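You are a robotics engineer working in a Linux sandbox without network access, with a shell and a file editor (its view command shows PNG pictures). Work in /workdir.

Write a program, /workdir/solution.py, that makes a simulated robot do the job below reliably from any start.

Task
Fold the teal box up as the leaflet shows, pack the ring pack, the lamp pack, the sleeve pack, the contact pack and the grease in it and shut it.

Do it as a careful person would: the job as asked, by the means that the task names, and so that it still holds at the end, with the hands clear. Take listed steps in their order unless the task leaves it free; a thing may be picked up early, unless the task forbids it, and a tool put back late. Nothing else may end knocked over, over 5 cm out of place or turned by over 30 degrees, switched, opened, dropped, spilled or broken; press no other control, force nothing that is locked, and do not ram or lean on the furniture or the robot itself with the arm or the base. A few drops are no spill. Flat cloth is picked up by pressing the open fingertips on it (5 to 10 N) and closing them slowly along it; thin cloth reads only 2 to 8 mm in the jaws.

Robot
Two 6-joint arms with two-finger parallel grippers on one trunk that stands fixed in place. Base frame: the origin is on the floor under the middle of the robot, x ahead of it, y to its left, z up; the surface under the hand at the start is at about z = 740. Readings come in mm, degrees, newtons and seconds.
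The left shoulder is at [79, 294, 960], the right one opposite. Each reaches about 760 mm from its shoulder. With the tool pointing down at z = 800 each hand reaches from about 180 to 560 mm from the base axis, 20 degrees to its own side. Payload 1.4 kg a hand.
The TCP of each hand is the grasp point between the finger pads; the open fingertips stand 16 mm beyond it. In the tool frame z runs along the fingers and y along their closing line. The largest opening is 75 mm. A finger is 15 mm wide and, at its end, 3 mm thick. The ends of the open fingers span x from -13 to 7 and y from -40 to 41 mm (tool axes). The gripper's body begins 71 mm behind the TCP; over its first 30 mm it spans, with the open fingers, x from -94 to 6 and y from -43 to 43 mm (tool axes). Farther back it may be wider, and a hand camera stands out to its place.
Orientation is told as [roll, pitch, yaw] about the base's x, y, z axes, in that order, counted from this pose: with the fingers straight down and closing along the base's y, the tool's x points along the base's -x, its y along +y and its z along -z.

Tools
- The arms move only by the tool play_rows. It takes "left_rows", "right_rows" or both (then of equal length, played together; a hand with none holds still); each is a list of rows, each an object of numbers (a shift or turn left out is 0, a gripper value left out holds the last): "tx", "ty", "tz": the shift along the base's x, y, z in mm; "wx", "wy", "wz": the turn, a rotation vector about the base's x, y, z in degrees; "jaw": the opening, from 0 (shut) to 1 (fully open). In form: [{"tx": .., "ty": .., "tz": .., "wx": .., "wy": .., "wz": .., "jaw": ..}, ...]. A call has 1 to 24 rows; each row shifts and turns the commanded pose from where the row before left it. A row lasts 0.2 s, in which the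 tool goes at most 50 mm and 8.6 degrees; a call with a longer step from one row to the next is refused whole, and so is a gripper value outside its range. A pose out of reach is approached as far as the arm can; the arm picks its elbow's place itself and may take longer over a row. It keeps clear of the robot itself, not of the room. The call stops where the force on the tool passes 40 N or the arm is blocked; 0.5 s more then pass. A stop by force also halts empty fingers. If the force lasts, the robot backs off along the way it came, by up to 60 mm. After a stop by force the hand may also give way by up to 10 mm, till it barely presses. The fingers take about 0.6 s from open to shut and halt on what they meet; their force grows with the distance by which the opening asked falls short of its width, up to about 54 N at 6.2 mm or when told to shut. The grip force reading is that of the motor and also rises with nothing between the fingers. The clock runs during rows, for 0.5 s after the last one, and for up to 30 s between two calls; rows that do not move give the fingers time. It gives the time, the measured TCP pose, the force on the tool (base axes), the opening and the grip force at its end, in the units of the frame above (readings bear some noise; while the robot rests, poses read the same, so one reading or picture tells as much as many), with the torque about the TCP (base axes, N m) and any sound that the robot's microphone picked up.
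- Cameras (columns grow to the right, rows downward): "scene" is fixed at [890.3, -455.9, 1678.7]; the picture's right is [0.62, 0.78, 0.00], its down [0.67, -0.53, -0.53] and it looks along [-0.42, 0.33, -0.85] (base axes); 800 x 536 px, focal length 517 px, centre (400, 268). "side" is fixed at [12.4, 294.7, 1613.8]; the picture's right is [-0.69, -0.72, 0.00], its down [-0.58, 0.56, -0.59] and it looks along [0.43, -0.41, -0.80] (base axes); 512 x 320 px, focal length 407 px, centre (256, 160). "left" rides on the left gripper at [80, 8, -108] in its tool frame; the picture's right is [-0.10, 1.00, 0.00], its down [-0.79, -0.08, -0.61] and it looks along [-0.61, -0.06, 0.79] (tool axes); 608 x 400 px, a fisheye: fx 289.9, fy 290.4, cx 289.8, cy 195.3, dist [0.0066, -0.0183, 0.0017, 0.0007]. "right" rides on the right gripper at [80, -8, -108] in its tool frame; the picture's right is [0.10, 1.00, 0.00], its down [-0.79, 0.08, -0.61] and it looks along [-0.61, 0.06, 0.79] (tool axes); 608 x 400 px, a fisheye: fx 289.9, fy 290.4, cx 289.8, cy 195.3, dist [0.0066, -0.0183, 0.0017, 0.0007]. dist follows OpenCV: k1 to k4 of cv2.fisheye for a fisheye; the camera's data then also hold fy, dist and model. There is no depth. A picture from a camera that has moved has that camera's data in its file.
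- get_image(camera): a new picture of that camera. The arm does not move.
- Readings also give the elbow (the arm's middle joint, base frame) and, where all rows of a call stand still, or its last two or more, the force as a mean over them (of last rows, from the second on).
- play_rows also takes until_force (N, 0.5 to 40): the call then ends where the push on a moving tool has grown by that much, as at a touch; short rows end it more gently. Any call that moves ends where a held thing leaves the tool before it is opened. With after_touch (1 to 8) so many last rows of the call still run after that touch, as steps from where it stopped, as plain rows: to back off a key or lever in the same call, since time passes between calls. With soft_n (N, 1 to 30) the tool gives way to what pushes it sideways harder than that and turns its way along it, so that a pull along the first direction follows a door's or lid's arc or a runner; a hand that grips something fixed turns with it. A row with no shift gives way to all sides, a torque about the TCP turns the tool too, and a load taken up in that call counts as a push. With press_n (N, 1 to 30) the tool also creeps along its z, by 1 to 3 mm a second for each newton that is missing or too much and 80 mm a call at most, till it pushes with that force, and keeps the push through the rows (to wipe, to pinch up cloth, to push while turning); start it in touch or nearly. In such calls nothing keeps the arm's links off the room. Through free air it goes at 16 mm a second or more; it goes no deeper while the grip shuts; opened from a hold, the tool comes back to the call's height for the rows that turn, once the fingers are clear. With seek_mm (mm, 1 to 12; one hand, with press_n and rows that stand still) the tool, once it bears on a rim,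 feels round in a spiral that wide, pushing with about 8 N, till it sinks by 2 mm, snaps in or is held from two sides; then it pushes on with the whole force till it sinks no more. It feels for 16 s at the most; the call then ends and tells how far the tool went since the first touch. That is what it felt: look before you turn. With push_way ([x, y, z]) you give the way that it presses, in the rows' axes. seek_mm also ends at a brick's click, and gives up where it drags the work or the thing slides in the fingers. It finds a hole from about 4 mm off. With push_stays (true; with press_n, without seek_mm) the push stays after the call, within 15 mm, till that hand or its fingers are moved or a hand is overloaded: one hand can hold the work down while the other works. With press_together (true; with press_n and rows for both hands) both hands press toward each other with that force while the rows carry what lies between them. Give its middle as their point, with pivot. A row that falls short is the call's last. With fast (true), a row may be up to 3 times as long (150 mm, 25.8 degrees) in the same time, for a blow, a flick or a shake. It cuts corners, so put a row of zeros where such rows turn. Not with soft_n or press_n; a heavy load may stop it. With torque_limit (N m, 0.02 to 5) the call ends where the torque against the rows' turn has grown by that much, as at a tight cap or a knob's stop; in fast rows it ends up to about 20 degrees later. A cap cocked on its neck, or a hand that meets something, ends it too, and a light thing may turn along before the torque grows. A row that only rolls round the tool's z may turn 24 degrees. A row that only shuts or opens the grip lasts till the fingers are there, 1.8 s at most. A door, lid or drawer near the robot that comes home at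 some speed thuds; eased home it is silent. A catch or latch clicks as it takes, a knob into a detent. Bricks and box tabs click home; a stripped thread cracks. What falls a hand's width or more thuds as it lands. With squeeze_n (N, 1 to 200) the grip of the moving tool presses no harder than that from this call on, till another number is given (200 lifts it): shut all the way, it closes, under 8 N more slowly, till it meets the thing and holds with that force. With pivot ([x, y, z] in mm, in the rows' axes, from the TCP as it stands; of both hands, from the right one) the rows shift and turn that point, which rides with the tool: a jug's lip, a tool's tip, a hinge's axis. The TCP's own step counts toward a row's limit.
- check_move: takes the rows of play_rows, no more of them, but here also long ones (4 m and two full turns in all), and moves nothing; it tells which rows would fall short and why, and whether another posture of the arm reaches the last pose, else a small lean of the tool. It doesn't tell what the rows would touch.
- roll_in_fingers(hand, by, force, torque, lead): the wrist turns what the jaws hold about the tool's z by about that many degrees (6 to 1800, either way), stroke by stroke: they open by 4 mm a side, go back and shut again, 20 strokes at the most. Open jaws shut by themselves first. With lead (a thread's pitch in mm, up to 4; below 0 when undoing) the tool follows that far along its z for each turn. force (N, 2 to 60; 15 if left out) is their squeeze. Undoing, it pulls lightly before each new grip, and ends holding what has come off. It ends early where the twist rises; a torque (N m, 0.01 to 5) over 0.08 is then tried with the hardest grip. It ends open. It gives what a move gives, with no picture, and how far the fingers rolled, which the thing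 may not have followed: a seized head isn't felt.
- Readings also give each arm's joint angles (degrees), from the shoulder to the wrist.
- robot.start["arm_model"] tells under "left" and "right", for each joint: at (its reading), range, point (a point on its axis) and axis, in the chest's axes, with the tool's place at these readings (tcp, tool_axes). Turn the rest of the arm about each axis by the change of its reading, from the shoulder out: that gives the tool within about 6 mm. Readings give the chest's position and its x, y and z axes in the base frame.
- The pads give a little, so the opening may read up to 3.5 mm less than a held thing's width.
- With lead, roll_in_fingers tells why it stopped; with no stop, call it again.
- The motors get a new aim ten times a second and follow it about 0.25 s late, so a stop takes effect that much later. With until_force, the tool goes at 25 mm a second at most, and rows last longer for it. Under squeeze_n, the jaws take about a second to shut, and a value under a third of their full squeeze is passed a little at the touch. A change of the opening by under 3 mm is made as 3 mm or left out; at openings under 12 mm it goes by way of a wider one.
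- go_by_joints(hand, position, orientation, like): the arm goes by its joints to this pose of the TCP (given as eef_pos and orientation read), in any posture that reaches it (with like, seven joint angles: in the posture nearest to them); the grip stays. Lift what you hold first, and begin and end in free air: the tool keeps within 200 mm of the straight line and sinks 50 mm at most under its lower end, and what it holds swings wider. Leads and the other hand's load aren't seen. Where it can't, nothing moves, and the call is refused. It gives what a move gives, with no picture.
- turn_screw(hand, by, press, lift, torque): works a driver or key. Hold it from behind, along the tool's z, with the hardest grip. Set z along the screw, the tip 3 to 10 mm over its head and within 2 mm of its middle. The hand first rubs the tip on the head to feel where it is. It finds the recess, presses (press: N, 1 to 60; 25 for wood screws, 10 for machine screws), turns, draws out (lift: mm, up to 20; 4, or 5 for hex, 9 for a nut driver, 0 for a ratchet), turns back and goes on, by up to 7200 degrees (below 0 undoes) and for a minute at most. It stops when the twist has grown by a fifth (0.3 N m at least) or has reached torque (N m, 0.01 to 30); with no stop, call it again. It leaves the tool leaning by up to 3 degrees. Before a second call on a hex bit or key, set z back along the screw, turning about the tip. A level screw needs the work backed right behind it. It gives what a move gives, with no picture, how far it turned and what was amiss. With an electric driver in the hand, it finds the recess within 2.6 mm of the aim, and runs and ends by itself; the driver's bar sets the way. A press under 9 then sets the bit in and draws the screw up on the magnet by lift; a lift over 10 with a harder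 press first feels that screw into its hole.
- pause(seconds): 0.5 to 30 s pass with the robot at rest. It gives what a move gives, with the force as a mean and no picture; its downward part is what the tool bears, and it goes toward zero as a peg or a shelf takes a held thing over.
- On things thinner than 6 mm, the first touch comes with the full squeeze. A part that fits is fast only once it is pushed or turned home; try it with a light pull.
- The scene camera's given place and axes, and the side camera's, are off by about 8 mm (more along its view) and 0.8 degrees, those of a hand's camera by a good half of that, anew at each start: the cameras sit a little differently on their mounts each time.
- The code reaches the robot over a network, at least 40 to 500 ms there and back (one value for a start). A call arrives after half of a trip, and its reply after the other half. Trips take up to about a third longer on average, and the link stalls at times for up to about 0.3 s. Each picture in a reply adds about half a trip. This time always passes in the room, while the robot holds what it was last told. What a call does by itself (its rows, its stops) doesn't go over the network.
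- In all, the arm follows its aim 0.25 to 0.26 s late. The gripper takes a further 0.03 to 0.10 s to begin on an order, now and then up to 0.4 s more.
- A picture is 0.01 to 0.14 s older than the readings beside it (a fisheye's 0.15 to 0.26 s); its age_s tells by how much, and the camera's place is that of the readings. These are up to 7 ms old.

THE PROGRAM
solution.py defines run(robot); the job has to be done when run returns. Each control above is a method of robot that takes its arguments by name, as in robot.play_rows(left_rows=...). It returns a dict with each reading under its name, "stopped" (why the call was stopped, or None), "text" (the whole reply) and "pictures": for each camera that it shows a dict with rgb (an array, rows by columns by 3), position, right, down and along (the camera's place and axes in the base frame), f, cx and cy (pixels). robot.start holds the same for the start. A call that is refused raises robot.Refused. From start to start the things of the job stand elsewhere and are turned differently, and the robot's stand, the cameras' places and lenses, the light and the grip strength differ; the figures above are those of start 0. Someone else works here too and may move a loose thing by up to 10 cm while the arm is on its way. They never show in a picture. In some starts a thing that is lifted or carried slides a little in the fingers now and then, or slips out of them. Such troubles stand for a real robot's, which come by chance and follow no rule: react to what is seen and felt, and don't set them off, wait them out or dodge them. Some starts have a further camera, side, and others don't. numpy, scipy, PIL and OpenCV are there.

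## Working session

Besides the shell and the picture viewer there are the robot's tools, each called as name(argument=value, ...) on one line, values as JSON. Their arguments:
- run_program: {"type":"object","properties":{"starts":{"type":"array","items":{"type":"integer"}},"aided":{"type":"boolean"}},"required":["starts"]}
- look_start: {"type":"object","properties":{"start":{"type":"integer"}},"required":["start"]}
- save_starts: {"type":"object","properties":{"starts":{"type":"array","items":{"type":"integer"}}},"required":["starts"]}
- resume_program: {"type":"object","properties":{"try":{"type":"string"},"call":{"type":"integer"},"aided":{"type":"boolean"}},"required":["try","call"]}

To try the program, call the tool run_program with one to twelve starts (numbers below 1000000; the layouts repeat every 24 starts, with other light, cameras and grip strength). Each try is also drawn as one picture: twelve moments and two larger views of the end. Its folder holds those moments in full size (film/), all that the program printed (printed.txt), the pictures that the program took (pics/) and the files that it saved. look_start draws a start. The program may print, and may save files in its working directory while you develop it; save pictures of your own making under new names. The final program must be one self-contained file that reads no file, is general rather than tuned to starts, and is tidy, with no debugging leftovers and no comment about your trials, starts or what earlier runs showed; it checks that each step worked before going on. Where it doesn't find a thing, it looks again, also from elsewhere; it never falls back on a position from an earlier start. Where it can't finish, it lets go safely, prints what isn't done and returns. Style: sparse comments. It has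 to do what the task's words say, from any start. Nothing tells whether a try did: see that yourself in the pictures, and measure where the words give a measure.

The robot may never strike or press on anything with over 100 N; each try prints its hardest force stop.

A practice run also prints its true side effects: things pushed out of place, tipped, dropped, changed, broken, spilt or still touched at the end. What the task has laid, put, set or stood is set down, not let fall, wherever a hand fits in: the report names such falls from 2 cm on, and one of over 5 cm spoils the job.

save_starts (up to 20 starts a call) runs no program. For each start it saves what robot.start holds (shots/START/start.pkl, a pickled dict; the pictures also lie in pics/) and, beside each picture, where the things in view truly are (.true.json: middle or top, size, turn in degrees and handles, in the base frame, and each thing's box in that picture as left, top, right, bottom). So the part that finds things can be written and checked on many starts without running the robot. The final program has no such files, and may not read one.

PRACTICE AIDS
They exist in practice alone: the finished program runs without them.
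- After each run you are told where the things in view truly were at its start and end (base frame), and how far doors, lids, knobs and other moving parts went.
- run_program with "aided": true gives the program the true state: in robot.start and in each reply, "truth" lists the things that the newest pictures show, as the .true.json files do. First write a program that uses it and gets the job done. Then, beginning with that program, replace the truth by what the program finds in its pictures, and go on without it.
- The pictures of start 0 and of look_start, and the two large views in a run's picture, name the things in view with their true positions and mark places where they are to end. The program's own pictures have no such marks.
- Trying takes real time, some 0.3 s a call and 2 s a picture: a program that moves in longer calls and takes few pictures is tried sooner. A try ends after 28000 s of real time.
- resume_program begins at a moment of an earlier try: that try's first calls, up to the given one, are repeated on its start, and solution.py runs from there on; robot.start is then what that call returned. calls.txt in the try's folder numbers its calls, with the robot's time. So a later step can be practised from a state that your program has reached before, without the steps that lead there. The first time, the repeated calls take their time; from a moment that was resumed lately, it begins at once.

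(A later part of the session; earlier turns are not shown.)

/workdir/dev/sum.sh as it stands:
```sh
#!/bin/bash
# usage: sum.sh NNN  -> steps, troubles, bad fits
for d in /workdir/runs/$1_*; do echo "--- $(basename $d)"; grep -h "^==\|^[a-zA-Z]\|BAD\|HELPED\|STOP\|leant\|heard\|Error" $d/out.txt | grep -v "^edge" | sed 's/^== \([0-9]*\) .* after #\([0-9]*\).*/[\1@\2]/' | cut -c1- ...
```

run_program(starts=[1,2,3,4,10,11,32], aided=true)

```text
start 1: the program ran to its end; ended at 638 s after 296 calls; force stops 1, the hardest at 40 N; side effects: none; picture: runs/074_start1/film.png
truly, at the start (base frame, mm): teal box middle [492.0, -326.0, 741.0], turned -158.0 degrees; ring pack middle [490.0, 82.0, 750.0], turned -93.0 degrees; teal box inside top [493.0, -327.0, 743.0], turned -158.0 degrees; lamp pack middle [319.0, -60.0, 751.0], turned 20.0 degrees; sleeve pack middle [294.0, -198.0, 750.0], turned 125.0 degrees; contact pack middle [575.0, -65.0, 749.0], turned 103.0 degrees; grease middle [383.0, 18.0, 750.0], turned 76.0 degrees; blue patch plug middle [351.0, 425.0, 746.0], turned -78.0 degrees; blue patch lead middle [255.0, 347.0, 743.0]; teal box right front ear middle [331.0, -271.0, 741.0], turned to -0.0 degrees (shut 90.0, open 0.0); purple patch plug middle [340.0, 470.0, 746.0], turned -78.0 degrees; blue patch plug middle [374.0, 314.0, 746.0], turned -78.0 degrees; teal box right side middle [374.0, -375.0, 741.0], turned to 0.0 degrees (shut 90.0, open 0.0); green patch plug middle [382.0, 268.0, 745.0], turned -78.0 degrees; teal box front wall middle [449.0, -221.0, 741.0], turned to -0.0 degrees (shut 90.0, open 0.0); teal box wall top middle [438.0, -193.0, 741.0], turned to -0.0 degrees (shut 90.0, open 0.0)
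truly, at the end (base frame, mm): teal box middle [436.0, -199.0, 742.0], turned -171.0 degrees; ring pack middle [316.0, 200.0, 750.0], turned 165.0 degrees; teal box inside top [436.0, -201.0, 743.0], turned -171.0 degrees; lamp pack middle [322.0, 361.0, 751.0], turned -166.0 degrees; sleeve pack middle [578.0, 78.0, 750.0], turned -168.0 degrees; contact pack middle [416.0, 213.0, 749.0], turned 166.0 degrees; grease middle [251.0, 86.0, 751.0], turned -69.0 degrees; teal box right back ear middle [375.0, -305.0, 769.0], turned to 65.9 degrees (shut 90.0, open 0.0); teal box right side middle [334.0, -215.0, 768.0], turned to 87.3 degrees (shut 90.0, open 0.0); blue patch plug middle [374.0, 314.0, 746.0], turned -78.0 degrees; green patch plug middle [382.0, 268.0, 745.0], turned -78.0 degrees; blue patch lead middle [255.0, 347.0, 743.0]; green patch lead middle [287.0, 191.0, 743.0]; blue patch plug middle [351.0, 425.0, 746.0], turned -78.0 degrees; teal box back wall middle [453.0, -311.0, 742.0], turned to -0.0 degrees (shut 90.0, open 0.0); teal box right lid wing middle [354.0, -439.0, 749.0], turned to 0.1 degrees (shut 90.0, open 0.0)
truly, parts that move: teal box right front ear turns from 90 (shut) to 0 (open) degrees: -0 at the start, -29 to 131 on the way, 69.6 at the end; teal box right side turns from 90 (shut) to 0 (open) degrees: 0 at the start, 0 to 148.5 on the way, 87.3 at the end; teal box front wall turns from 90 (shut) to 0 (open) degrees: -0 at the start, -0.4 to 10.6 on the way, 4.4 at the end; teal box wall top turns from 90 (shut) to 0 (open) degrees: -0 at the start, -0.2 to 33.2 on the way, 33.1 at the end; teal box right back ear turns from 90 (shut) to 0 (open) degrees: 0 at the start, -28.3 to 124.9 on the way, 65.9 at the end; teal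 box back wall turns from 90 (shut) to 0 (open) degrees: -0 at the start, -2.8 to 3.6 on the way, -0 at the end; teal box right lid wing turns from 90 (shut) to 0 (open) degrees: 0 at the start, 0 to 0.1 on the way, 0.1 at the end; teal box lid turns from 90 (shut) to 0 (open) degrees: 0 at the start, 0 to 20 on the way, 4.8 at the end

start 2: the program ran to its end; ended at 427 s after 232 calls; force stops 0; side effects: none; picture: runs/074_start2/film.png
truly, at the start (base frame, mm): teal box middle [539.0, -172.0, 741.0], turned 171.0 degrees; ring pack middle [562.0, 236.0, 750.0], turned 49.0 degrees; teal box inside top [539.0, -174.0, 743.0], turned 171.0 degrees; lamp pack middle [428.0, 112.0, 751.0], turned -44.0 degrees; sleeve pack middle [427.0, 240.0, 750.0], turned -106.0 degrees; contact pack middle [286.0, 232.0, 749.0], turned 74.0 degrees; grease middle [324.0, 144.0, 750.0], turned -110.0 degrees; green patch plug middle [405.0, 369.0, 745.0], turned -78.0 degrees; green patch lead middle [287.0, 403.0, 743.0]; teal box right side middle [413.0, -151.0, 741.0], turned to 0.0 degrees (shut 90.0, open 0.0); teal box right front ear middle [431.0, -40.0, 741.0], turned to -0.0 degrees (shut 90.0, open 0.0); teal box right back ear middle [395.0, -263.0, 741.0], turned to 0.0 degrees (shut 90.0, open 0.0); green patch plug middle [382.0, 480.0, 745.0], turned -78.0 degrees; blue patch plug middle [374.0, 526.0, 746.0], turned -78.0 degrees; teal box front wall middle [557.0, -60.0, 741.0], turned to -0.0 degrees (shut 90.0, open 0.0); teal box wall top middle [562.0, -31.0, 741.0], turned to -0.0 degrees (shut 90.0, open 0.0)
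truly, at the end (base frame, mm): teal box middle [440.0, -202.0, 742.0], turned -171.0 degrees; ring pack middle [562.0, 236.0, 750.0], turned 49.0 degrees; teal box inside top [441.0, -203.0, 743.0], turned -171.0 degrees; lamp pack middle [506.0, 122.0, 751.0], turned -22.0 degrees; sleeve pack middle [427.0, 240.0, 750.0], turned -106.0 degrees; contact pack middle [286.0, 232.0, 749.0], turned 74.0 degrees; grease middle [347.0, 171.0, 751.0], turned 166.0 degrees; teal box right back ear middle [379.0, -308.0, 769.0], turned to 64.4 degrees (shut 90.0, open 0.0); teal box right side middle [338.0, -217.0, 768.0], turned to 86.9 degrees (shut 90.0, open 0.0); green patch plug middle [405.0, 369.0, 745.0], turned -78.0 degrees; green patch lead middle [287.0, 403.0, 743.0]; teal box back wall middle [457.0, -314.0, 741.0], turned to -0.0 degrees (shut 90.0, open 0.0); teal box right lid wing middle [358.0, -441.0, 748.0], turned to 0.1 degrees (shut 90.0, open 0.0); teal box right front ear middle [351.0, -120.0, 769.0], turned to 68.3 degrees (shut 90.0, open 0.0); teal box left back ear middle [539.0, -287.0, 774.0], turned to 57.3 degrees (shut 90.0, open 0.0); teal box lid middle [474.0, -420.0, 748.0], turned to 4.7 degrees (shut 90.0, open 0.0)
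truly, parts that move: teal box right side turns from 90 (shut) to 0 (open) degrees: 0 at the start, 0 to 149 on the way, 86.9 at the end; teal box right front ear turns from 90 (shut) to 0 (open) degrees: -0 at the start, -30.6 to 130.2 on the way, 68.3 at the end; teal box right back ear turns from 90 (shut) to 0 (open) degrees: 0 at the start, -29.7 to 123.8 on the way, 64.4 at the end; teal box front wall turns from 90 (shut) to 0 (open) degrees: -0 at the start, -0.3 to 10.5 on the way, 2.6 at the end; teal box wall top turns from 90 (shut) to 0 (open) degrees: -0 at the start, -0.6 to 34.5 on the way, 34.5 at the end; teal box right lid wing turns from 90 (shut) to 0 (open) degrees: 0 at the start, 0 to 0.1 on the way, 0.1 at the end; teal box back wall turns from 90 (shut) to 0 (open) degrees: -0 at the start, -2.5 to 3.7 on the way, -0 at the end; teal box lid turns from 90 (shut) to 0 (open) degrees: 0 at the start, 0 to 19.4 on the way, 4.7 at the end

start 3: the program ran to its end; ended at 456 s after 233 calls; force stops 0; side effects: none; picture: runs/074_start3/film.png
truly, at the start (base frame, mm): teal box middle [510.0, -198.0, 741.0], turned 171.0 degrees; ring pack middle [358.0, 11.0, 750.0], turned 146.0 degrees; teal box inside top [510.0, -199.0, 743.0], turned 171.0 degrees; lamp pack middle [629.0, 75.0, 751.0], turned 150.0 degrees; sleeve pack middle [364.0, 187.0, 750.0], turned 18.0 degrees; contact pack middle [528.0, 150.0, 749.0], turned 20.0 degrees; grease middle [388.0, 98.0, 750.0], turned -79.0 degrees; teal box right front ear middle [403.0, -66.0, 741.0], turned to -0.0 degrees (shut 90.0, open 0.0); teal box right side middle [384.0, -177.0, 741.0], turned to 0.0 degrees (shut 90.0, open 0.0); green patch lead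 middle [323.0, 367.0, 743.0]; green patch plug middle [440.0, 333.0, 745.0], turned -78.0 degrees; teal box right back ear middle [366.0, -288.0, 741.0], turned to 0.0 degrees (shut 90.0, open 0.0); teal box front wall middle [529.0, -86.0, 741.0], turned to -0.0 degrees (shut 90.0, open 0.0); teal box inner wall middle [539.0, -28.0, 741.0], turned to -0.0 degrees (shut 90.0, open 0.0); teal box wall top middle [534.0, -57.0, 741.0], turned to -0.0 degrees (shut 90.0, open 0.0); green patch plug middle [417.0, 445.0, 745.0], turned -78.0 degrees
truly, at the end (base frame, mm): teal box middle [437.0, -199.0, 742.0], turned -170.0 degrees; ring pack middle [539.0, 236.0, 750.0], turned 172.0 degrees; teal box inside top [437.0, -201.0, 743.0], turned -170.0 degrees; lamp pack middle [629.0, 75.0, 751.0], turned 150.0 degrees; sleeve pack middle [364.0, 187.0, 750.0], turned 18.0 degrees; contact pack middle [528.0, 150.0, 749.0], turned 20.0 degrees; grease middle [455.0, 200.0, 751.0], turned -154.0 degrees; teal box right back ear middle [378.0, -308.0, 770.0], turned to 63.5 degrees (shut 90.0, open 0.0); teal box right side middle [335.0, -218.0, 768.0], turned to 85.8 degrees (shut 90.0, open 0.0); green patch lead middle [323.0, 367.0, 743.0]; green patch plug middle [440.0, 333.0, 745.0], turned -78.0 degrees; teal box back wall middle [457.0, -311.0, 741.0], turned to -0.0 degrees (shut 90.0, open 0.0); teal box right lid wing middle [361.0, -441.0, 749.0], turned to 0.1 degrees (shut 90.0, open 0.0); teal box right front ear middle [345.0, -120.0, 770.0], turned to 67.7 degrees (shut 90.0, open 0.0); green patch plug middle [417.0, 445.0, 745.0], turned -78.0 degrees; teal box left back ear middle [537.0, -282.0, 773.0], turned to 58.7 degrees (shut 90.0, open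 0.0)
truly, parts that move: teal box right front ear turns from 90 (shut) to 0 (open) degrees: -0 at the start, -25.8 to 128.9 on the way, 67.7 at the end; teal box right side turns from 90 (shut) to 0 (open) degrees: 0 at the start, -0.2 to 147 on the way, 85.8 at the end; teal box right back ear turns from 90 (shut) to 0 (open) degrees: 0 at the start, -24.7 to 122.1 on the way, 63.5 at the end; teal box front wall turns from 90 (shut) to 0 (open) degrees: -0 at the start, -0.2 to 10.2 on the way, 4.1 at the end; teal box inner wall turns from 90 (shut) to 0 (open) degrees: -0 at the start, -0.8 to 4.3 on the way, 0.1 at the end; teal box wall top turns from 90 (shut) to 0 (open) degrees: -0 at the start, -0.1 to 32.2 on the way, 32.2 at the end; teal box right lid wing turns from 90 (shut) to 0 (open) degrees: 0 at the start, 0 to 0.1 on the way, 0.1 at the end; teal box back wall turns from 90 (shut) to 0 (open) degrees: -0 at the start, -2.6 to 3.7 on the way, -0 at the end

start 4: the program ran to its end; ended at 530 s after 240 calls; force stops 0; side effects: none; picture: runs/074_start4/film.png
truly, at the start (base frame, mm): teal box middle [544.0, -224.0, 741.0], turned 170.0 degrees; ring pack middle [470.0, 199.0, 750.0], turned -7.0 degrees; teal box inside top [544.0, -226.0, 743.0], turned 170.0 degrees; lamp pack middle [321.0, 186.0, 751.0], turned -155.0 degrees; sleeve pack middle [352.0, 17.0, 750.0], turned -120.0 degrees; contact pack middle [481.0, 57.0, 749.0], turned 138.0 degrees; grease middle [588.0, 247.0, 750.0], turned 46.0 degrees; blue patch lead middle [290.0, 524.0, 743.0]; green patch lead middle [323.0, 367.0, 743.0]; blue patch plug middle [410.0, 490.0, 746.0], turned -78.0 degrees; green patch plug middle [417.0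, 445.0, 745.0], turned -78.0 degrees; teal box right side middle [418.0, -201.0, 741.0], turned to 0.0 degrees (shut 90.0, open 0.0); blue patch plug middle [387.0, 602.0, 746.0], turned -78.0 degrees; teal box right front ear middle [438.0, -90.0, 741.0], turned to -0.0 degrees (shut 90.0, open 0.0); teal box right back ear middle [398.0, -312.0, 741.0], turned to 0.0 degrees (shut 90.0, open 0.0); purple patch plug middle [376.0, 647.0, 746.0], turned -78.0 degrees
truly, at the end (base frame, mm): teal box middle [434.0, -198.0, 742.0], turned -170.0 degrees; ring pack middle [470.0, 199.0, 750.0], turned -7.0 degrees; teal box inside top [435.0, -200.0, 743.0], turned -170.0 degrees; lamp pack middle [321.0, 186.0, 751.0], turned -155.0 degrees; sleeve pack middle [380.0, 254.0, 750.0], turned 171.0 degrees; contact pack middle [530.0, 123.0, 749.0], turned 159.0 degrees; grease middle [588.0, 247.0, 750.0], turned 46.0 degrees; teal box right back ear middle [376.0, -305.0, 770.0], turned to 65.4 degrees (shut 90.0, open 0.0); teal box right side middle [333.0, -216.0, 768.0], turned to 86.5 degrees (shut 90.0, open 0.0); green patch lead middle [323.0, 367.0, 743.0]; green patch plug middle [440.0, 333.0, 745.0], turned -78.0 degrees; teal box back wall middle [455.0, -309.0, 741.0], turned to -0.0 degrees (shut 90.0, open 0.0); teal box right lid wing middle [359.0, -440.0, 749.0], turned to 0.1 degrees (shut 90.0, open 0.0); teal box right front ear middle [343.0, -119.0, 770.0], turned to 69.5 degrees (shut 90.0, open 0.0); green patch plug middle [417.0, 445.0, 745.0], turned -78.0 degrees; teal box left back ear middle [533.0, -279.0, 774.0], turned to 61.8 degrees (shut 90.0, open 0.0)
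truly, parts that move: teal box right side turns from 90 (shut) to 0 (open) degrees: 0 at the start, -0.1 to 146.9 on the way, 86.5 at the end; teal box right front ear turns from 90 (shut) to 0 (open) degrees: -0 at the start, -25.4 to 131.3 on the way, 69.5 at the end; teal box right back ear turns from 90 (shut) to 0 (open) degrees: 0 at the start, -24.3 to 123.8 on the way, 65.4 at the end; teal box right lid wing turns from 90 (shut) to 0 (open) degrees: 0 at the start, 0 to 0.1 on the way, 0.1 at the end; teal box back wall turns from 90 (shut) to 0 (open) degrees: -0 at the start, -7.9 to 3.7 on the way, -0 at the end; teal box lid turns from 90 (shut) to 0 (open) degrees: 0 at the start, 0 to 20 on the way, 5.2 at the end; teal box lid flap turns from 90 (shut) to 0 (open) degrees: 0 at the start, 0 to 0 on the way, 0 at the end; teal box left back ear turns from 90 (shut) to 0 (open) degrees: 0 at the start, -2.7 to 118 on the way, 61.8 at the end

start 10: the program ran to its end; ended at 431 s after 236 calls; force stops 0; side effects: none; picture: runs/074_start10/film.png
truly, at the start (base frame, mm): teal box middle [486.0, -191.0, 741.0], turned -171.0 degrees; ring pack middle [522.0, 178.0, 750.0], turned -64.0 degrees; teal box inside top [487.0, -193.0, 743.0], turned -171.0 degrees; lamp pack middle [417.0, 151.0, 751.0], turned 20.0 degrees; sleeve pack middle [271.0, -4.0, 750.0], turned 23.0 degrees; contact pack middle [343.0, 77.0, 749.0], turned -116.0 degrees; grease middle [240.0, 95.0, 750.0], turned -71.0 degrees; green patch plug middle [369.0, 333.0, 745.0], turned -78.0 degrees; teal box right front ear middle [343.0, -99.0, 741.0], turned to -0.0 degrees (shut 90.0, open 0.0); teal box right side middle [360.0, -210.0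, 741.0], turned to 0.0 degrees (shut 90.0, open 0.0); green patch lead middle [252.0, 367.0, 743.0]; teal box front wall middle [469.0, -79.0, 741.0], turned to -0.0 degrees (shut 90.0, open 0.0); teal box wall top middle [465.0, -49.0, 741.0], turned to -0.0 degrees (shut 90.0, open 0.0); teal box right back ear middle [376.0, -321.0, 741.0], turned to 0.0 degrees (shut 90.0, open 0.0); teal box inner wall middle [461.0, -20.0, 741.0], turned to -0.0 degrees (shut 90.0, open 0.0); green patch plug middle [346.0, 445.0, 745.0], turned -78.0 degrees
truly, at the end (base frame, mm): teal box middle [431.0, -210.0, 742.0], turned -170.0 degrees; ring pack middle [522.0, 178.0, 750.0], turned -64.0 degrees; teal box inside top [431.0, -211.0, 743.0], turned -170.0 degrees; lamp pack middle [414.0, 178.0, 751.0], turned -19.0 degrees; sleeve pack middle [324.0, 220.0, 750.0], turned -160.0 degrees; contact pack middle [303.0, 150.0, 749.0], turned 148.0 degrees; grease middle [240.0, 95.0, 750.0], turned -71.0 degrees; teal box right back ear middle [371.0, -317.0, 770.0], turned to 65.2 degrees (shut 90.0, open 0.0); teal box right side middle [329.0, -227.0, 768.0], turned to 86.1 degrees (shut 90.0, open 0.0); green patch plug middle [369.0, 333.0, 745.0], turned -78.0 degrees; green patch lead middle [252.0, 367.0, 743.0]; teal box back wall middle [450.0, -321.0, 742.0], turned to -0.0 degrees (shut 90.0, open 0.0); teal box right front ear middle [340.0, -130.0, 770.0], turned to 68.2 degrees (shut 90.0, open 0.0); teal box right lid wing middle [353.0, -451.0, 749.0], turned to 0.1 degrees (shut 90.0, open 0.0); green patch plug middle [346.0, 445.0, 745.0], turned -78.0 degrees; teal box left back ear middle [532.0, -295.0, 773.0], turned to 52.6 degrees (shut 90.0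, open 0.0)
truly, parts that move: teal box right front ear turns from 90 (shut) to 0 (open) degrees: -0 at the start, -27 to 130.5 on the way, 68.2 at the end; teal box right side turns from 90 (shut) to 0 (open) degrees: 0 at the start, 0 to 147.7 on the way, 86.1 at the end; teal box front wall turns from 90 (shut) to 0 (open) degrees: -0 at the start, -0.1 to 10.4 on the way, 3.5 at the end; teal box wall top turns from 90 (shut) to 0 (open) degrees: -0 at the start, -0.2 to 34.2 on the way, 34.2 at the end; teal box right back ear turns from 90 (shut) to 0 (open) degrees: 0 at the start, -26.7 to 125.3 on the way, 65.2 at the end; teal box inner wall turns from 90 (shut) to 0 (open) degrees: -0 at the start, -0.8 to 4.3 on the way, -0 at the end; teal box right lid wing turns from 90 (shut) to 0 (open) degrees: 0 at the start, 0 to 0.1 on the way, 0.1 at the end; teal box back wall turns from 90 (shut) to 0 (open) degrees: -0 at the start, -2.8 to 3.7 on the way, -0 at the end

start 11: the program ran to its end; ended at 484 s after 271 calls; force stops 0; side effects: none; picture: runs/074_start11/film.png
truly, at the start (base frame, mm): teal box middle [504.0, -308.0, 741.0], turned -163.0 degrees; ring pack middle [553.0, -11.0, 750.0], turned -147.0 degrees; teal box inside top [504.0, -310.0, 743.0], turned -163.0 degrees; lamp pack middle [378.0, -38.0, 751.0], turned 123.0 degrees; sleeve pack middle [326.0, -107.0, 750.0], turned 137.0 degrees; contact pack middle [335.0, 88.0, 749.0], turned 24.0 degrees; grease middle [475.0, 40.0, 750.0], turned 5.0 degrees; teal box right front ear middle [348.0, -237.0, 741.0], turned to -0.0 degrees (shut 90.0, open 0.0); teal box wall top middle [462.0, -171.0, 741.0], turned to -0.0 degrees (shut 90.0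, open 0.0); teal box inner wall middle [453.0, -143.0, 741.0], turned to -0.0 degrees (shut 90.0, open 0.0); teal box front wall middle [471.0, -200.0, 741.0], turned to -0.0 degrees (shut 90.0, open 0.0); teal box right side middle [381.0, -345.0, 741.0], turned to 0.0 degrees (shut 90.0, open 0.0); green patch lead middle [287.0, 261.0, 743.0]; green patch plug middle [405.0, 227.0, 745.0], turned -78.0 degrees; teal box left front ear middle [593.0, -163.0, 741.0], turned to -0.0 degrees (shut 90.0, open 0.0); teal box right back ear middle [414.0, -453.0, 741.0], turned to 0.0 degrees (shut 90.0, open 0.0)
truly, at the end (base frame, mm): teal box middle [435.0, -202.0, 742.0], turned -169.0 degrees; ring pack middle [588.0, 110.0, 750.0], turned 162.0 degrees; teal box inside top [435.0, -204.0, 743.0], turned -169.0 degrees; lamp pack middle [367.0, 163.0, 751.0], turned 156.0 degrees; sleeve pack middle [592.0, 194.0, 750.0], turned -156.0 degrees; contact pack middle [498.0, 146.0, 749.0], turned -20.0 degrees; grease middle [297.0, 122.0, 751.0], turned -93.0 degrees; teal box right back ear middle [376.0, -312.0, 771.0], turned to 63.4 degrees (shut 90.0, open 0.0); teal box right side middle [332.0, -222.0, 768.0], turned to 83.4 degrees (shut 90.0, open 0.0); green patch lead middle [287.0, 261.0, 743.0]; green patch plug middle [382.0, 339.0, 745.0], turned -78.0 degrees; blue patch plug middle [374.0, 384.0, 746.0], turned -78.0 degrees; green patch plug middle [405.0, 227.0, 745.0], turned -78.0 degrees; teal box back wall middle [457.0, -313.0, 741.0], turned to -0.0 degrees (shut 90.0, open 0.0); teal box right lid wing middle [362.0, -445.0, 748.0], turned to 0.1 degrees (shut 90.0, open 0.0); teal box right front ear middle [340.0, -123.0, 771.0],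 turned to 65.7 degrees (shut 90.0, open 0.0)
truly, parts that move: teal box right front ear turns from 90 (shut) to 0 (open) degrees: -0 at the start, -21.1 to 126.1 on the way, 65.7 at the end; teal box wall top turns from 90 (shut) to 0 (open) degrees: -0 at the start, -0.2 to 32.4 on the way, 32.2 at the end; teal box inner wall turns from 90 (shut) to 0 (open) degrees: -0 at the start, -0.9 to 4.2 on the way, -0.4 at the end; teal box front wall turns from 90 (shut) to 0 (open) degrees: -0 at the start, -0 to 9.9 on the way, 3.6 at the end; teal box right side turns from 90 (shut) to 0 (open) degrees: 0 at the start, -0.1 to 145.3 on the way, 83.4 at the end; teal box left front ear turns from 90 (shut) to 0 (open) degrees: -0 at the start, -4.6 to 116 on the way, 59.6 at the end; teal box right back ear turns from 90 (shut) to 0 (open) degrees: 0 at the start, -19.9 to 121.9 on the way, 63.4 at the end; teal box right lid wing turns from 90 (shut) to 0 (open) degrees: 0 at the start, 0 to 0.1 on the way, 0.1 at the end

start 32: the program ran to its end; ended at 398 s after 214 calls; force stops 0; side effects: none; picture: runs/074_start32/film.png
truly, at the start (base frame, mm): teal box middle [505.0, 21.0, 741.0], turned 161.0 degrees; ring pack middle [612.0, 309.0, 750.0], turned -54.0 degrees; teal box inside top [505.0, 19.0, 743.0], turned 161.0 degrees; lamp pack middle [536.0, 373.0, 751.0], turned -38.0 degrees; sleeve pack middle [393.0, 244.0, 750.0], turned -137.0 degrees; contact pack middle [462.0, 310.0, 749.0], turned 155.0 degrees; grease middle [301.0, 219.0, 750.0], turned -89.0 degrees; teal box right back ear middle [347.0, -43.0, 741.0], turned to 0.0 degrees (shut 90.0, open 0.0); teal box right side middle [384.0, 63.0, 741.0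], turned to 0.0 degrees (shut 90.0, open 0.0); teal box right lid wing middle [320.0, -152.0, 741.0], turned to 0.0 degrees (shut 90.0, open 0.0); teal box back wall middle [468.0, -86.0, 741.0], turned to -0.0 degrees (shut 90.0, open 0.0); teal box right front ear middle [422.0, 169.0, 741.0], turned to -0.0 degrees (shut 90.0, open 0.0); teal box lid middle [432.0, -188.0, 741.0], turned to 0.0 degrees (shut 90.0, open 0.0); green patch lead middle [287.0, 473.0, 743.0]; green patch plug middle [405.0, 439.0, 745.0], turned -78.0 degrees; teal box front wall middle [543.0, 128.0, 741.0], turned to -0.0 degrees (shut 90.0, open 0.0)
truly, at the end (base frame, mm): teal box middle [434.0, -207.0, 742.0], turned -173.0 degrees; ring pack middle [612.0, 309.0, 750.0], turned -54.0 degrees; teal box inside top [434.0, -208.0, 743.0], turned -173.0 degrees; lamp pack middle [536.0, 373.0, 751.0], turned -38.0 degrees; sleeve pack middle [393.0, 244.0, 750.0], turned -137.0 degrees; contact pack middle [462.0, 310.0, 749.0], turned 155.0 degrees; grease middle [301.0, 219.0, 750.0], turned -89.0 degrees; teal box right back ear middle [368.0, -312.0, 770.0], turned to 62.4 degrees (shut 90.0, open 0.0); teal box right side middle [331.0, -219.0, 768.0], turned to 85.1 degrees (shut 90.0, open 0.0); teal box back wall middle [448.0, -319.0, 741.0], turned to -0.0 degrees (shut 90.0, open 0.0); teal box right lid wing middle [344.0, -444.0, 749.0], turned to 0.2 degrees (shut 90.0, open 0.0); teal box right front ear middle [346.0, -122.0, 770.0], turned to 65.8 degrees (shut 90.0, open 0.0); green patch plug middle [405.0, 439.0, 745.0], turned -78.0 degrees; teal box left back ear middle [529.0, -295.0, 773.0], turned to 57.5 degrees (shut 90.0, open 0.0); teal box lid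 middle [461.0, -426.0, 748.0], turned to 4.9 degrees (shut 90.0, open 0.0); green patch lead middle [287.0, 473.0, 743.0]
truly, parts that move: teal box right back ear turns from 90 (shut) to 0 (open) degrees: 0 at the start, -23.4 to 120.2 on the way, 62.4 at the end; teal box right side turns from 90 (shut) to 0 (open) degrees: 0 at the start, -0.1 to 146.6 on the way, 85.1 at the end; teal box right lid wing turns from 90 (shut) to 0 (open) degrees: 0 at the start, 0 to 0.2 on the way, 0.2 at the end; teal box back wall turns from 90 (shut) to 0 (open) degrees: -0 at the start, -2.7 to 3.7 on the way, -0 at the end; teal box right front ear turns from 90 (shut) to 0 (open) degrees: -0 at the start, -24.2 to 129 on the way, 65.8 at the end; teal box lid turns from 90 (shut) to 0 (open) degrees: 0 at the start, 0 to 19.5 on the way, 4.9 at the end; teal box front wall turns from 90 (shut) to 0 (open) degrees: -0 at the start, -1.9 to 9.5 on the way, 4.5 at the end; teal box lid flap turns from 90 (shut) to 0 (open) degrees: 0 at the start, 0 to 0.1 on the way, 0.1 at the end
```

```bash
cd /workdir; dev/sum.sh 074 100; sed -n '/== 10/,$p' runs/074_start32/out.txt | head -32 | cut -c1-200
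```

```text
--- 074_start1
[1@13] #24 carry_to t=46 STOP stopped in row 1 (left hand): the force on the tool passed its limit a l[-40  clearing the table: stopped in row 1 (left hand): the force on the tool passed its limit at 40 N (th [2@95] [3@131] [4@163] [5@181] [6@193] [7@198] [8@203] [9@210] [10@215] rolling the front wall over: the front wall fell back  fit left ok 219/25 e[-4.2 18.9 0.2] RFe:50/70 F:-14/4 RBe:54/66 I:43/-1 HELPED rolling the front wall over: the front wall fell back rolling the front wall over: the front wall fell back Not done: rolling the front wall over (it failed every time), and all that comes after it. 
--- 074_start10
[1@13] [2@46] [3@76] [4@101] [5@119] [6@133] [7@138] [8@143] [9@150] [10@155] rolling the front wall over: the front wall fell back  fit left ok 216/33 e[-3.2 22.8 0. ] F:-5/4 RBe:57/65 I:56/-1 HELPED rolling the front wall over: the front wall fell back rolling the front wall over: the front wall fell back Not done: rolling the front wall over (it failed every time), and all that comes after it. 
--- 074_start11
[1@13] [2@68] [3@104] [4@134] [5@150] [6@163] [7@173] [8@178] [9@185] [10@190] rolling the front wall over: the front wall fell back rolling the front wall over: the front wall fell back  fit left ok 206/40 e[-10.4 25.4 -1.3] RFe:88/66 I:37/-0 R:91/83 RBe:56/63 HELPED rolling the front wall over: the front wall fell back  fit left BAD 170/127 e[4.3 2.4 -0.1] T:40/32 I:40/-0 F:50/4 HELPED Not done: rolling the front wall over (it failed every time), and all that comes after it. 
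--- 074_start2
[1@13] [2@35]  fit left ok 186/5 e[-1.9 -7.5 -0.3] HELPED [3@67] [4@98] [5@116] [6@129] [7@134] [8@139] [9@146] [10@151] rolling the front wall over: the front wall fell back rolling the front wall over: the front wall fell back rolling the front wall over: the front wall fell back Not done: rolling the front wall over (it failed every time), and all that comes after it. 
--- 074_start3
[1@13] [2@35] [3@70] [4@101] [5@118] [6@130] [7@135] [8@140] [9@147] [10@152] rolling the front wall over: the front wall fell back  fit left ok 268/1 e[-1.3 -8.5 0.5] RFe:54/68 RBe:56/64 I:32/-1 T:-4/32 HELPED rolling the front wall over: the front wall fell back  fit left ok 262/1 e[-1.3 -7.1 0.1] RFe:56/68 RBe:54/64 I:34/-0 T:-4/32 HELPED rolling the front wall over: the front wall fell back  fit left ok 265/2 e[-0.8 -8.9 0.8] RFe:56/68 RBe:56/64 I:33/0 T:-4/32 HELPED Not done: rolling the front wall over (it failed every time), and all that comes after it. 
--- 074_start32
[1@13] [2@13] [3@50] [4@81] [5@98] [6@111] [7@116] [8@121] [9@128] [10@133] rolling the front wall over: the front wall fell back  fit left ok 264/1 e[2.4 -7. 0.7] RFe:57/68 T:-4/30 I:29/-1 HELPED rolling the front wall over: the front wall fell back rolling the front wall over: the front wall fell back Not done: rolling the front wall over (it failed every time), and all that comes after it. 
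--- 074_start4
[1@13] [2@35] [3@71] [4@102] [5@120] [6@132] [7@142] [8@147] [9@154] [10@159] rolling the front wall over: the front wall fell back rolling the front wall over: the front wall fell back rolling the front wall over: the front wall fell back Not done: rolling the front wall over (it failed every time), and all that comes after it. 
== 10 rolling the front wall over after #133 real 17
#134 rise t=259 r[7 62 107] e[2 -2 -3] F[1 -1 -2] o0/38 | 
#135 look t=261 r[110 38 175] e[-1 -1 0] F[-2 0 1] o0/38 | 
 fit right ok 212/0 e[2.9 -1.2 0.6] 
#137 roll_front t=265 l[30 -253 107] e[0 -3 -3] F[-1 0 -1] o0/42 r[113 60 101] e[1 0 1] F[3 -1 0] o45/0 | 
#138 roll_front t=266 l[30 -244 48] e[0 -4 3] F[1 -2 3] o0/42 r[105 33 30] e[0 -2 1] F[-3 0 -1] o45/0 | 
#139 roll_front t=268 r[104 33 29] e[0 -2 0] F[0 0 0] o2/56 | 436,-209,187 R=83
#140 roll_front t=269 r[107 37 51] e[4 -1 -4] F[1 -1 -1] o2/55 | 432,-210,188 t5 z759 R=82
#141 roll_front t=271 l[32 -183 11] e[2 -3 1] F[1 -2 2] o0/42 | 432,-210,188 t5 z760 
#142 roll_front t=274 l[32 -182 14] e[2 -4 -6] F[-1 0 -3] o0/42 r[110 33 28] e[5 -2 -2] F[-2 0 12] o2/55 | 433,-210,187 R=84 F=10 T=5 I=4
#143 roll_front t=277 l[30 -108 94] e[0 -3 1] F[2 -3 1] o0/42 | 434,-212,187 F=4 T=30 I=-1
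#144 roll_front t=278 r[105 34 27] e[5 -1 -2] F[0 0 12] o2/55 | 433,-211,187 R=92 F=1
#145 roll_front t=281 l[40 -53 45] e[10 -13 -23] F[0 -2 0] o57/0 | 
#146 turn_inner_wall_down t=283 l[40 -69 17] e[10 -30 -30] F[1 -2 0] o57/0 | 
rolling the front wall over: the front wall fell back
#147 let_go t=284 l[40 -100 12] e[0 -3 -3] F[-2 1 -1] o57/0 | 
#148 let_go t=286 l[52 -106 106] e[0 -4 -4] F[0 0 -2] o75/0 | 
#149 let_go t=288 r[104 34 29] e[-2 -1 2] F[0 0 1] o2/55 | F=0
#150 let_go t=290 r[106 44 109] e[4 -1 -1] F[0 0 -3] o75/0 | R=85 F=5
#151 park t=293 l[38 -521 188] e[-3 0 -2] F[-7 1 1] o75/0 | 
#152 restate t=294 | 
#153 park t=296 r[120 73 189] e[0 -1 -1] F[-4 0 2] o75/0 | 
#154 restate t=297 | 
#155 look t=300 l[59 -151 178] e[2 1 3] F[-2 5 2] o75/0 | 
 fit left ok 264/1 e[2.4 -7. 0.7] RFe:57/68 T:-4/30 I:29/-1 HELPED
#157 look t=302 r[69 124 175] e[0 1 0] F[-1 -1 1] o75/0 | 
 fit right ok 246/0 e[1.3 -1.9 0.2] 
#159 look t=304 r[77 40 175] e[2 0 0] F[1 0 -1] o75/0 | 
 fit right ok 238/0 e[1.6 -0.7 0.5] T:37/30 I:-8/-1
#161 roll_front t=308 l[31 -251 106] e[1 -1 -4] F[-1 1 -1] o0/42 r[102 61 99] e[1 0 -1] F[0 -1 -1] o45/0 | 
#162 roll_front t=309 l[30 -239 49] e[0 1 4] F[1 -2 3] o0/42 r[99 37 31] e[-2 2 1] F[1 0 2] o45/0 | 
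#163 roll_front t=311 r[99 36 30] e[-3 1 1] F[0 0 1] o2/55 | 436,-210,187 R=90
```

```bash
cd /workdir; sed -n 1,13p runs/072_start32/out.txt | cut -c1-200
```

```text
== 10 rolling the front wall over after #149 real 0
#150 rise t=286 r[11 63 109] e[6 -2 -1] F[0 0 -4] o0/42 | 
#151 look t=288 r[111 40 175] e[-1 -1 0] F[-1 1 0] o0/42 | 
 fit right ok 209/1 e[2.2 -1.6 0.1] 
#153 roll_front t=291 l[32 -249 109] e[2 1 -1] F[-2 0 0] o0/42 r[114 60 102] e[1 0 3] F[1 -1 1] o45/0 | 
#154 roll_front t=293 l[30 -239 49] e[0 1 4] F[-1 -1 3] o0/43 r[104 33 32] e[0 -2 2] F[0 0 3] o45/0 | 
#155 roll_front t=295 r[104 33 31] e[-1 -2 2] F[0 -1 1] o2/55 | R=83
#156 roll_front t=296 r[108 37 53] e[5 -1 -2] F[0 -1 -2] o2/55 | 429,-210,187 t5 z759 R=81
#157 roll_front t=298 l[32 -181 13] e[2 -1 3] F[2 -1 -1] o0/42 | 
#158 roll_front t=301 l[31 -180 14] e[1 -2 -6] F[-1 -1 -3] o0/42 r[112 33 29] e[7 -2 0] F[0 0 9] o2/55 | 429,-209,187 R=84 F=10 T=5 I=4
#159 roll_front t=304 l[32 -109 90] e[2 -4 -2] F[5 -9 0] o0/42 | RFe=86 F=72 T=11 I=6 LFe=82
#160 roll_front t=306 r[106 34 29] e[5 -1 0] F[0 0 15] o2/55 | R=92 RFe=89
#161 roll_front t=308 l[32 -45 70] e[2 -5 2] F[6 -10 6] o56/0 | RFe=90 F=90 T=61 I=14 LFe=111 L=79
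```

```bash
cd /workdir; sed -n '/== 8/,/== 10/p' runs/069_start32/out.txt | cut -c1-170; sed -n '/== 8/,/== 10/p' runs/074_start32/out.txt | cut -c1-170; sed -n '/== 10/,$p' runs/069_start32/out.txt | sed -n 9,12p | cut -c1-170;  for d in runs/074*; do sed -n '/== 10/,$p' $d/out.txt | grep roll_front | sed -n 6,7p | cut -d'|' -f2 | tr '\n' ' '; echo; done
```

```text
== 8 folding the far front ear after #137 real 1
#138 hold t=259 r[3 64 100] e[3 2 2] F[7 -2 -1] o0/42 | 
#139 hold t=262 r[6 65 -1] e[6 3 -4] F[-1 0 20] o0/42 | B=0
#140 sweep t=264 l[-132 -126 89] e[4 -4 -7] F[1 -1 -2] o0/43 | 434,-209,187 Lid=5
#141 sweep t=269 l[-67 -68 24] e[-3 6 8] F[3 -3 0] o0/42 | LFe=120 L=75
#142 sweep t=271 l[-135 -120 97] e[1 2 -4] F[1 -1 -2] o0/42 | LFe=62
#143 look t=273 l[8 -191 171] e[-1 2 -4] F[-1 0 -1] o0/42 | 
 fit left ok 177/1 e[1.3 -2.7 -0.1] 
== 9 folding the near front ear after #144 real 2
#145 sweep t=275 l[135 -122 94] e[0 0 -2] F[-2 5 -1] o0/42 | 
#146 sweep t=280 l[71 -60 23] e[4 4 7] F[1 -3 0] o0/42 | R=80 RFe=133
#147 sweep t=282 l[137 -122 98] e[1 0 -3] F[0 -2 -3] o0/43 | RFe=70
#148 look t=284 l[97 -170 176] e[2 2 1] F[1 -1 -2] o0/42 | 
 fit left ok 238/1 e[2.1 -1.7 0.3] RFe:52/70
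== 10 rolling the front wall over after #149 real 3
== 8 folding the far front ear after #121 real 15
#122 hold t=232 r[3 61 100] e[3 -1 2] F[3 0 1] o0/38 | 
#123 hold t=235 r[6 64 -2] e[6 2 -5] F[-4 0 19] o0/38 | B=0
#124 sweep t=237 l[-132 -123 94] e[3 -1 -2] F[-5 4 0] o0/42 | 436,-209,187 RBe=62 Lid=5
#125 sweep t=242 l[-68 -72 23] e[-5 3 7] F[2 -3 0] o0/42 | 436,-210,187 LFe=116 L=76
#126 sweep t=244 l[-133 -124 92] e[2 -2 -9] F[8 -5 -2] o0/43 | LFe=60
#127 look t=246 l[7 -197 164] e[0 -4 -11] F[1 -2 -2] o0/42 | 
 fit left ok 178/0 e[1.3 -2.2 0.5] 
== 9 folding the near front ear after #128 real 16
#129 sweep t=248 l[133 -123 91] e[-3 -1 -5] F[-1 1 2] o0/42 | 
#130 sweep t=252 l[69 -62 22] e[2 2 6] F[1 -2 1] o0/42 | R=80 RFe=129
#131 sweep t=255 l[136 -124 99] e[1 -2 -2] F[0 0 -2] o0/42 | RFe=68
#132 look t=257 l[97 -174 176] e[2 -1 1] F[2 -2 0] o0/42 | 
 fit left ok 242/0 e[2.6 -1. 0.9] RFe:51/68
== 10 rolling the front wall over after #133 real 17
#157 roll_front t=298 l[24 -180 12] e[2 0 2] F[3 -3 3] o0/41 | 
#158 roll_front t=301 l[23 -181 13] e[1 -3 -7] F[-1 -1 -2] o0/43 r[110 34 29] e[6 -1 0] F[0 0 16] o2/55 | 431,-210,186 R=84 F=10 T=5 I=4
#159 roll_front t=304 l[24 -109 90] e[2 -4 -2] F[4 -3 0] o0/42 | R=83 RFe=86 F=72 T=10 I=6 LFe=82
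#160 roll_front t=306 r[105 34 29] e[5 -1 0] F[1 0 14] o2/55 | R=92 RFe=89 T=9
 436,-200,189 t1 z743 R=86 F=11 T=5 I=5  437,-201,189 R=85 F=5 T=33 I=-1 
 433,-207,190 R=85 F=10 T=5 I=4  434,-208,189 RFe=69 F=4 T=34 I=-1 
 443,-200,191 T=5 I=4 F=10 R=84  444,-201,191 T=31 I=-1 F=3 
 440,-200,189 R=86 F=10 T=5 I=4  442,-202,188 F=3 T=34 I=-1 
 440,-201,189 R=85 F=10 I=4 T=5  R=84 F=4 I=-1 T=32 
 433,-210,187 R=84 F=10 T=5 I=4  434,-212,187 F=4 T=30 I=-1 
 438,-199,190 R=84 I=4 T=5 F=10  438,-200,189 I=-1 T=29 F=6 
```

View /workdir/runs/074_start32/film.png

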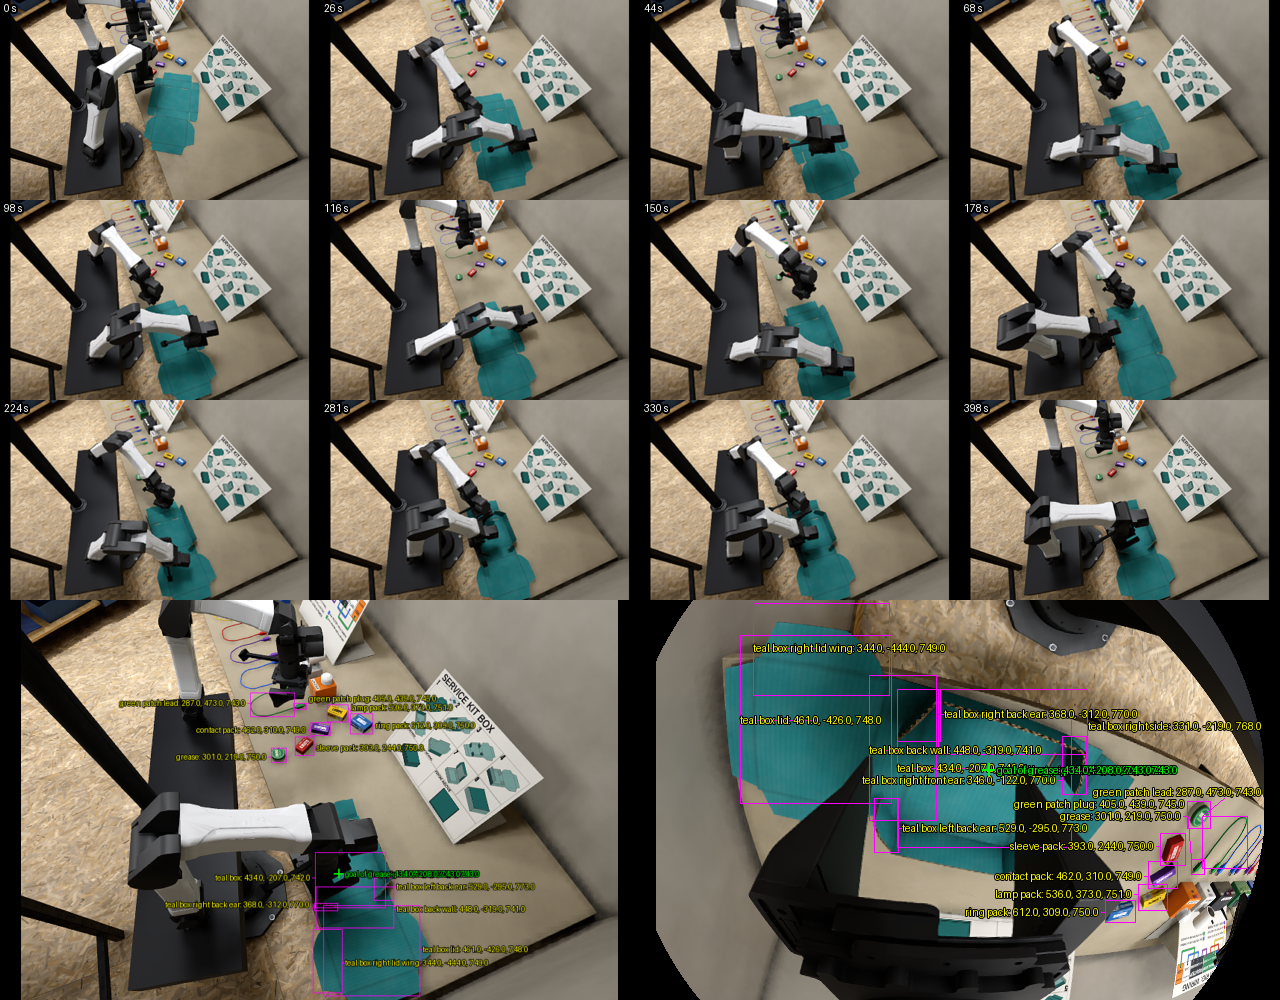

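```bash
cd /workdir; sed -n '/== 1 /,/== 2 /p' runs/074_start1/out.txt | sed -n 1,22p | cut -c1-250; grep "^edge" runs/074_*/out.txt | cut -c1-260;  sed -n '/== 2 /,/== 3 /p' runs/074_start2/out.txt | grep -B6 -A3 HELPED | cut -c1-200
```

```text
== 1 clearing the table after #13 real 1
#14 take_up t=27 l[-155 -379 91] e[1 1 1] F[6 -10 -1] o75/0 | 
#15 take_up t=29 l[-155 -380 42] e[1 0 4] F[0 1 1] o75/0 | 
  find ring pack (array([486.,  80.,  87.]), array([-4, -2,  0]))
#17 take_up t=31 l[-149 -381 31] e[1 -1 1] F[-3 4 1] o75/0 | 
#18 take_up t=33 l[-151 -379 9] e[-2 1 2] F[4 -7 2] o75/0 | 
#19 take_up t=36 l[-150 -379 7] e[-1 1 0] F[1 0 0] o50/16 | 
#20 carry_to t=38 l[-150 -381 43] e[0 -2 -6] F[-2 2 -2] o50/16 | ri=489,83,785t1
#21 carry_to t=41 l[-43 -554 44] e[-2 0 -1] F[-3 6 -3] o50/16 | ri=326,198,784t8
#22 carry_to t=42 l[-44 -553 34] e[-2 1 1] F[-2 3 -1] o50/16 | ri=327,198,775t7
#23 carry_to t=45 l[-41 -554 8] e[1 0 3] F[1 0 8] o48/16 | ri=325,197,750
#24 carry_to t=46 STOP stopped in row 1 (left hand): the force on the tool passed its limit a l[-40 -553 8] e[0 1 -95] F[0 -1 2] o55/0 | ri=325,196,750
clearing the table: stopped in row 1 (left hand): the force on the tool passed its limit at 40 N (the readings are from after the stop); the commanded pose is now the measured one
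#25 let_go t=47 l[-40 -553 8] e[0 0 0] F[-1 -1 0] o52/0 | 
#26 let_go t=50 l[-33 -560 107] e[1 0 -3] F[0 -1 -3] o75/0 | 
#27 let_go t=52 r[139 -89 190] e[0 0 0] F[0 1 1] o75/0 | 
#28 let_go t=53 r[139 -89 190] e[0 0 0] F[0 -1 -1] o75/0 | 
#29 park t=55 l[-87 -642 190] e[2 0 0] F[3 -1 -2] o75/0 | 
#30 restate t=56 | 
#31 park t=57 r[140 -89 190] e[0 -1 0] F[1 0 -1] o75/0 | 
#32 restate t=58 | 
#33 look t=62 l[33 -200 176] e[0 -1 1] F[1 -7 -1] o75/0 | 
runs/074_start1/out.txt:edge (np.float64(-0.19999999999999984), 214) goods {'ri': array([2, 1, 1]), 'gr': array([ 1, -1,  0]), 'sl': array([1, 1, 0]), 'co': array([ 0, -1,  1]), 'la': array([-2, -1,  0])}
runs/074_start10/out.txt:edge (np.float64(-0.19999999999999984), 214) goods {'ri': array([3, 2, 0]), 'gr': array([-1, -1,  0]), 'sl': array([-2, -3,  0]), 'co': array([-1,  0,  2]), 'la': array([1, 1, 0])}
runs/074_start11/out.txt:edge (np.float64(-0.19999999999999984), 228) goods {'ri': array([1, 1, 0]), 'gr': array([2, 4, 0]), 'sl': array([-3,  0,  1]), 'co': array([0, 3, 0]), 'la': array([1, 2, 0])}
runs/074_start2/out.txt:edge (np.float64(-0.19999999999999984), 256) goods {'ri': array([-1, -2,  0]), 'gr': array([ 2, -2,  0]), 'sl': array([-1, -2,  1]), 'co': array([-2, -1,  0]), 'la': array([ 2, -3,  1])}
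runs/074_start3/out.txt:edge (np.float64(-0.21999999999999986), 286) goods {'ri': array([ 0, -3,  1]), 'gr': array([-2, -2,  0]), 'sl': array([-2,  0,  1]), 'co': array([1, 0, 0]), 'la': array([0, 1, 0])}
runs/074_start32/out.txt:edge (np.float64(-0.21999999999999986), 274) goods {'ri': array([0, 5, 4]), 'gr': array([-1,  2,  0]), 'sl': array([-2, -1, -2]), 'co': array([-1,  4,  2]), 'la': array([-3,  5,  1])}
runs/074_start4/out.txt:edge (np.float64(-0.21999999999999986), 284) goods {'ri': array([-3,  2,  2]), 'gr': array([-4,  2,  0]), 'sl': array([-4, -3,  0]), 'co': array([-2, -1,  1]), 'la': array([-3, -1,  0])}
#61 twist t=101 l[133 -115 25] e[-1 1 4] F[0 -2 3] o34/0 | 
#62 twist t=103 l[133 -115 25] e[-2 2 4] F[0 -3 2] o2/50 | RFe=29
#63 twist t=108 l[100 -90 129] e[-4 1 -1] F[2 -7 2] o2/50 | 450,-206,190 t22 z792 RFe=-21 RBe=-4 B=3 Lid=19
#64 twist t=110 l[107 -93 128] e[3 -2 -2] F[0 -1 1] o2/50 | RFe=0 RBe=-2 B=4
#65 twist t=113 l[113 -128 180] e[1 -2 -4] F[0 2 -5] o22/0 | 448,-196,190 t1 z742 R=63 RFe=3 RBe=-1 B=-2 Lid=2 LBe=1
#66 look t=116 l[105 -157 177] e[0 0 2] F[0 -2 0] o22/0 | I=1
 fit left ok 186/5 e[-1.9 -7.5 -0.3] HELPED
== 3 raising the far side after #67 real 5
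```

```bash
cd /workdir; for d in runs/074_*; do echo -n "$(basename $d): "; sed -n '/== 2 /,/== 10 /p' $d/out.txt | grep "fit" | sed 's/.* e\[\([^]]*\)\].*/\1/' | awk '{e=sqrt($1*$1+$2*$2); s+=e; if(e>m)m=e; if($3*$3>y)y=$3*$3; n++} END{printf "n=%d mean %.1f max %.1f yaw %.1f", n, s/n, m, sqrt(y)}'; echo " cracks $(grep -c 'crack.*o7[45]/0 |' $d/out.txt)"; sed -n '/== 2 /,/== 10 /p' $d/out.txt | grep "fit" | grep -o "[A-Za-z]*:-\?[0-9]*/-\?[0-9]*" | tr '\n' ' '; echo; done
```

```text
074_start1: n=20 mean 2.2 max 3.9 yaw 0.3 cracks 13
R:74/87 RBe:0/-10 RFe:4/-4 RFe:52/70 
074_start10: n=16 mean 2.4 max 4.1 yaw 0.7 cracks 9
R:75/86 RBe:0/-9 RFe:57/68 
074_start11: n=21 mean 1.4 max 3.0 yaw 0.5 cracks 8
R:73/83 RFe:56/66 RBe:53/64 
074_start2: n=18 mean 5.4 max 7.7 yaw 0.4 cracks 10
RBe:0/-11 RFe:51/68 
074_start3: n=20 mean 2.9 max 4.9 yaw 0.5 cracks 11
R:75/85 RBe:0/-8 RFe:51/68 
074_start32: n=20 mean 2.9 max 3.9 yaw 0.9 cracks 9
RBe:0/-8 R:75/84 RFe:51/68 
074_start4: n=21 mean 1.6 max 4.2 yaw 0.5 cracks 7
RBe:1/-8 RFe:53/70 RBe:57/66 
```

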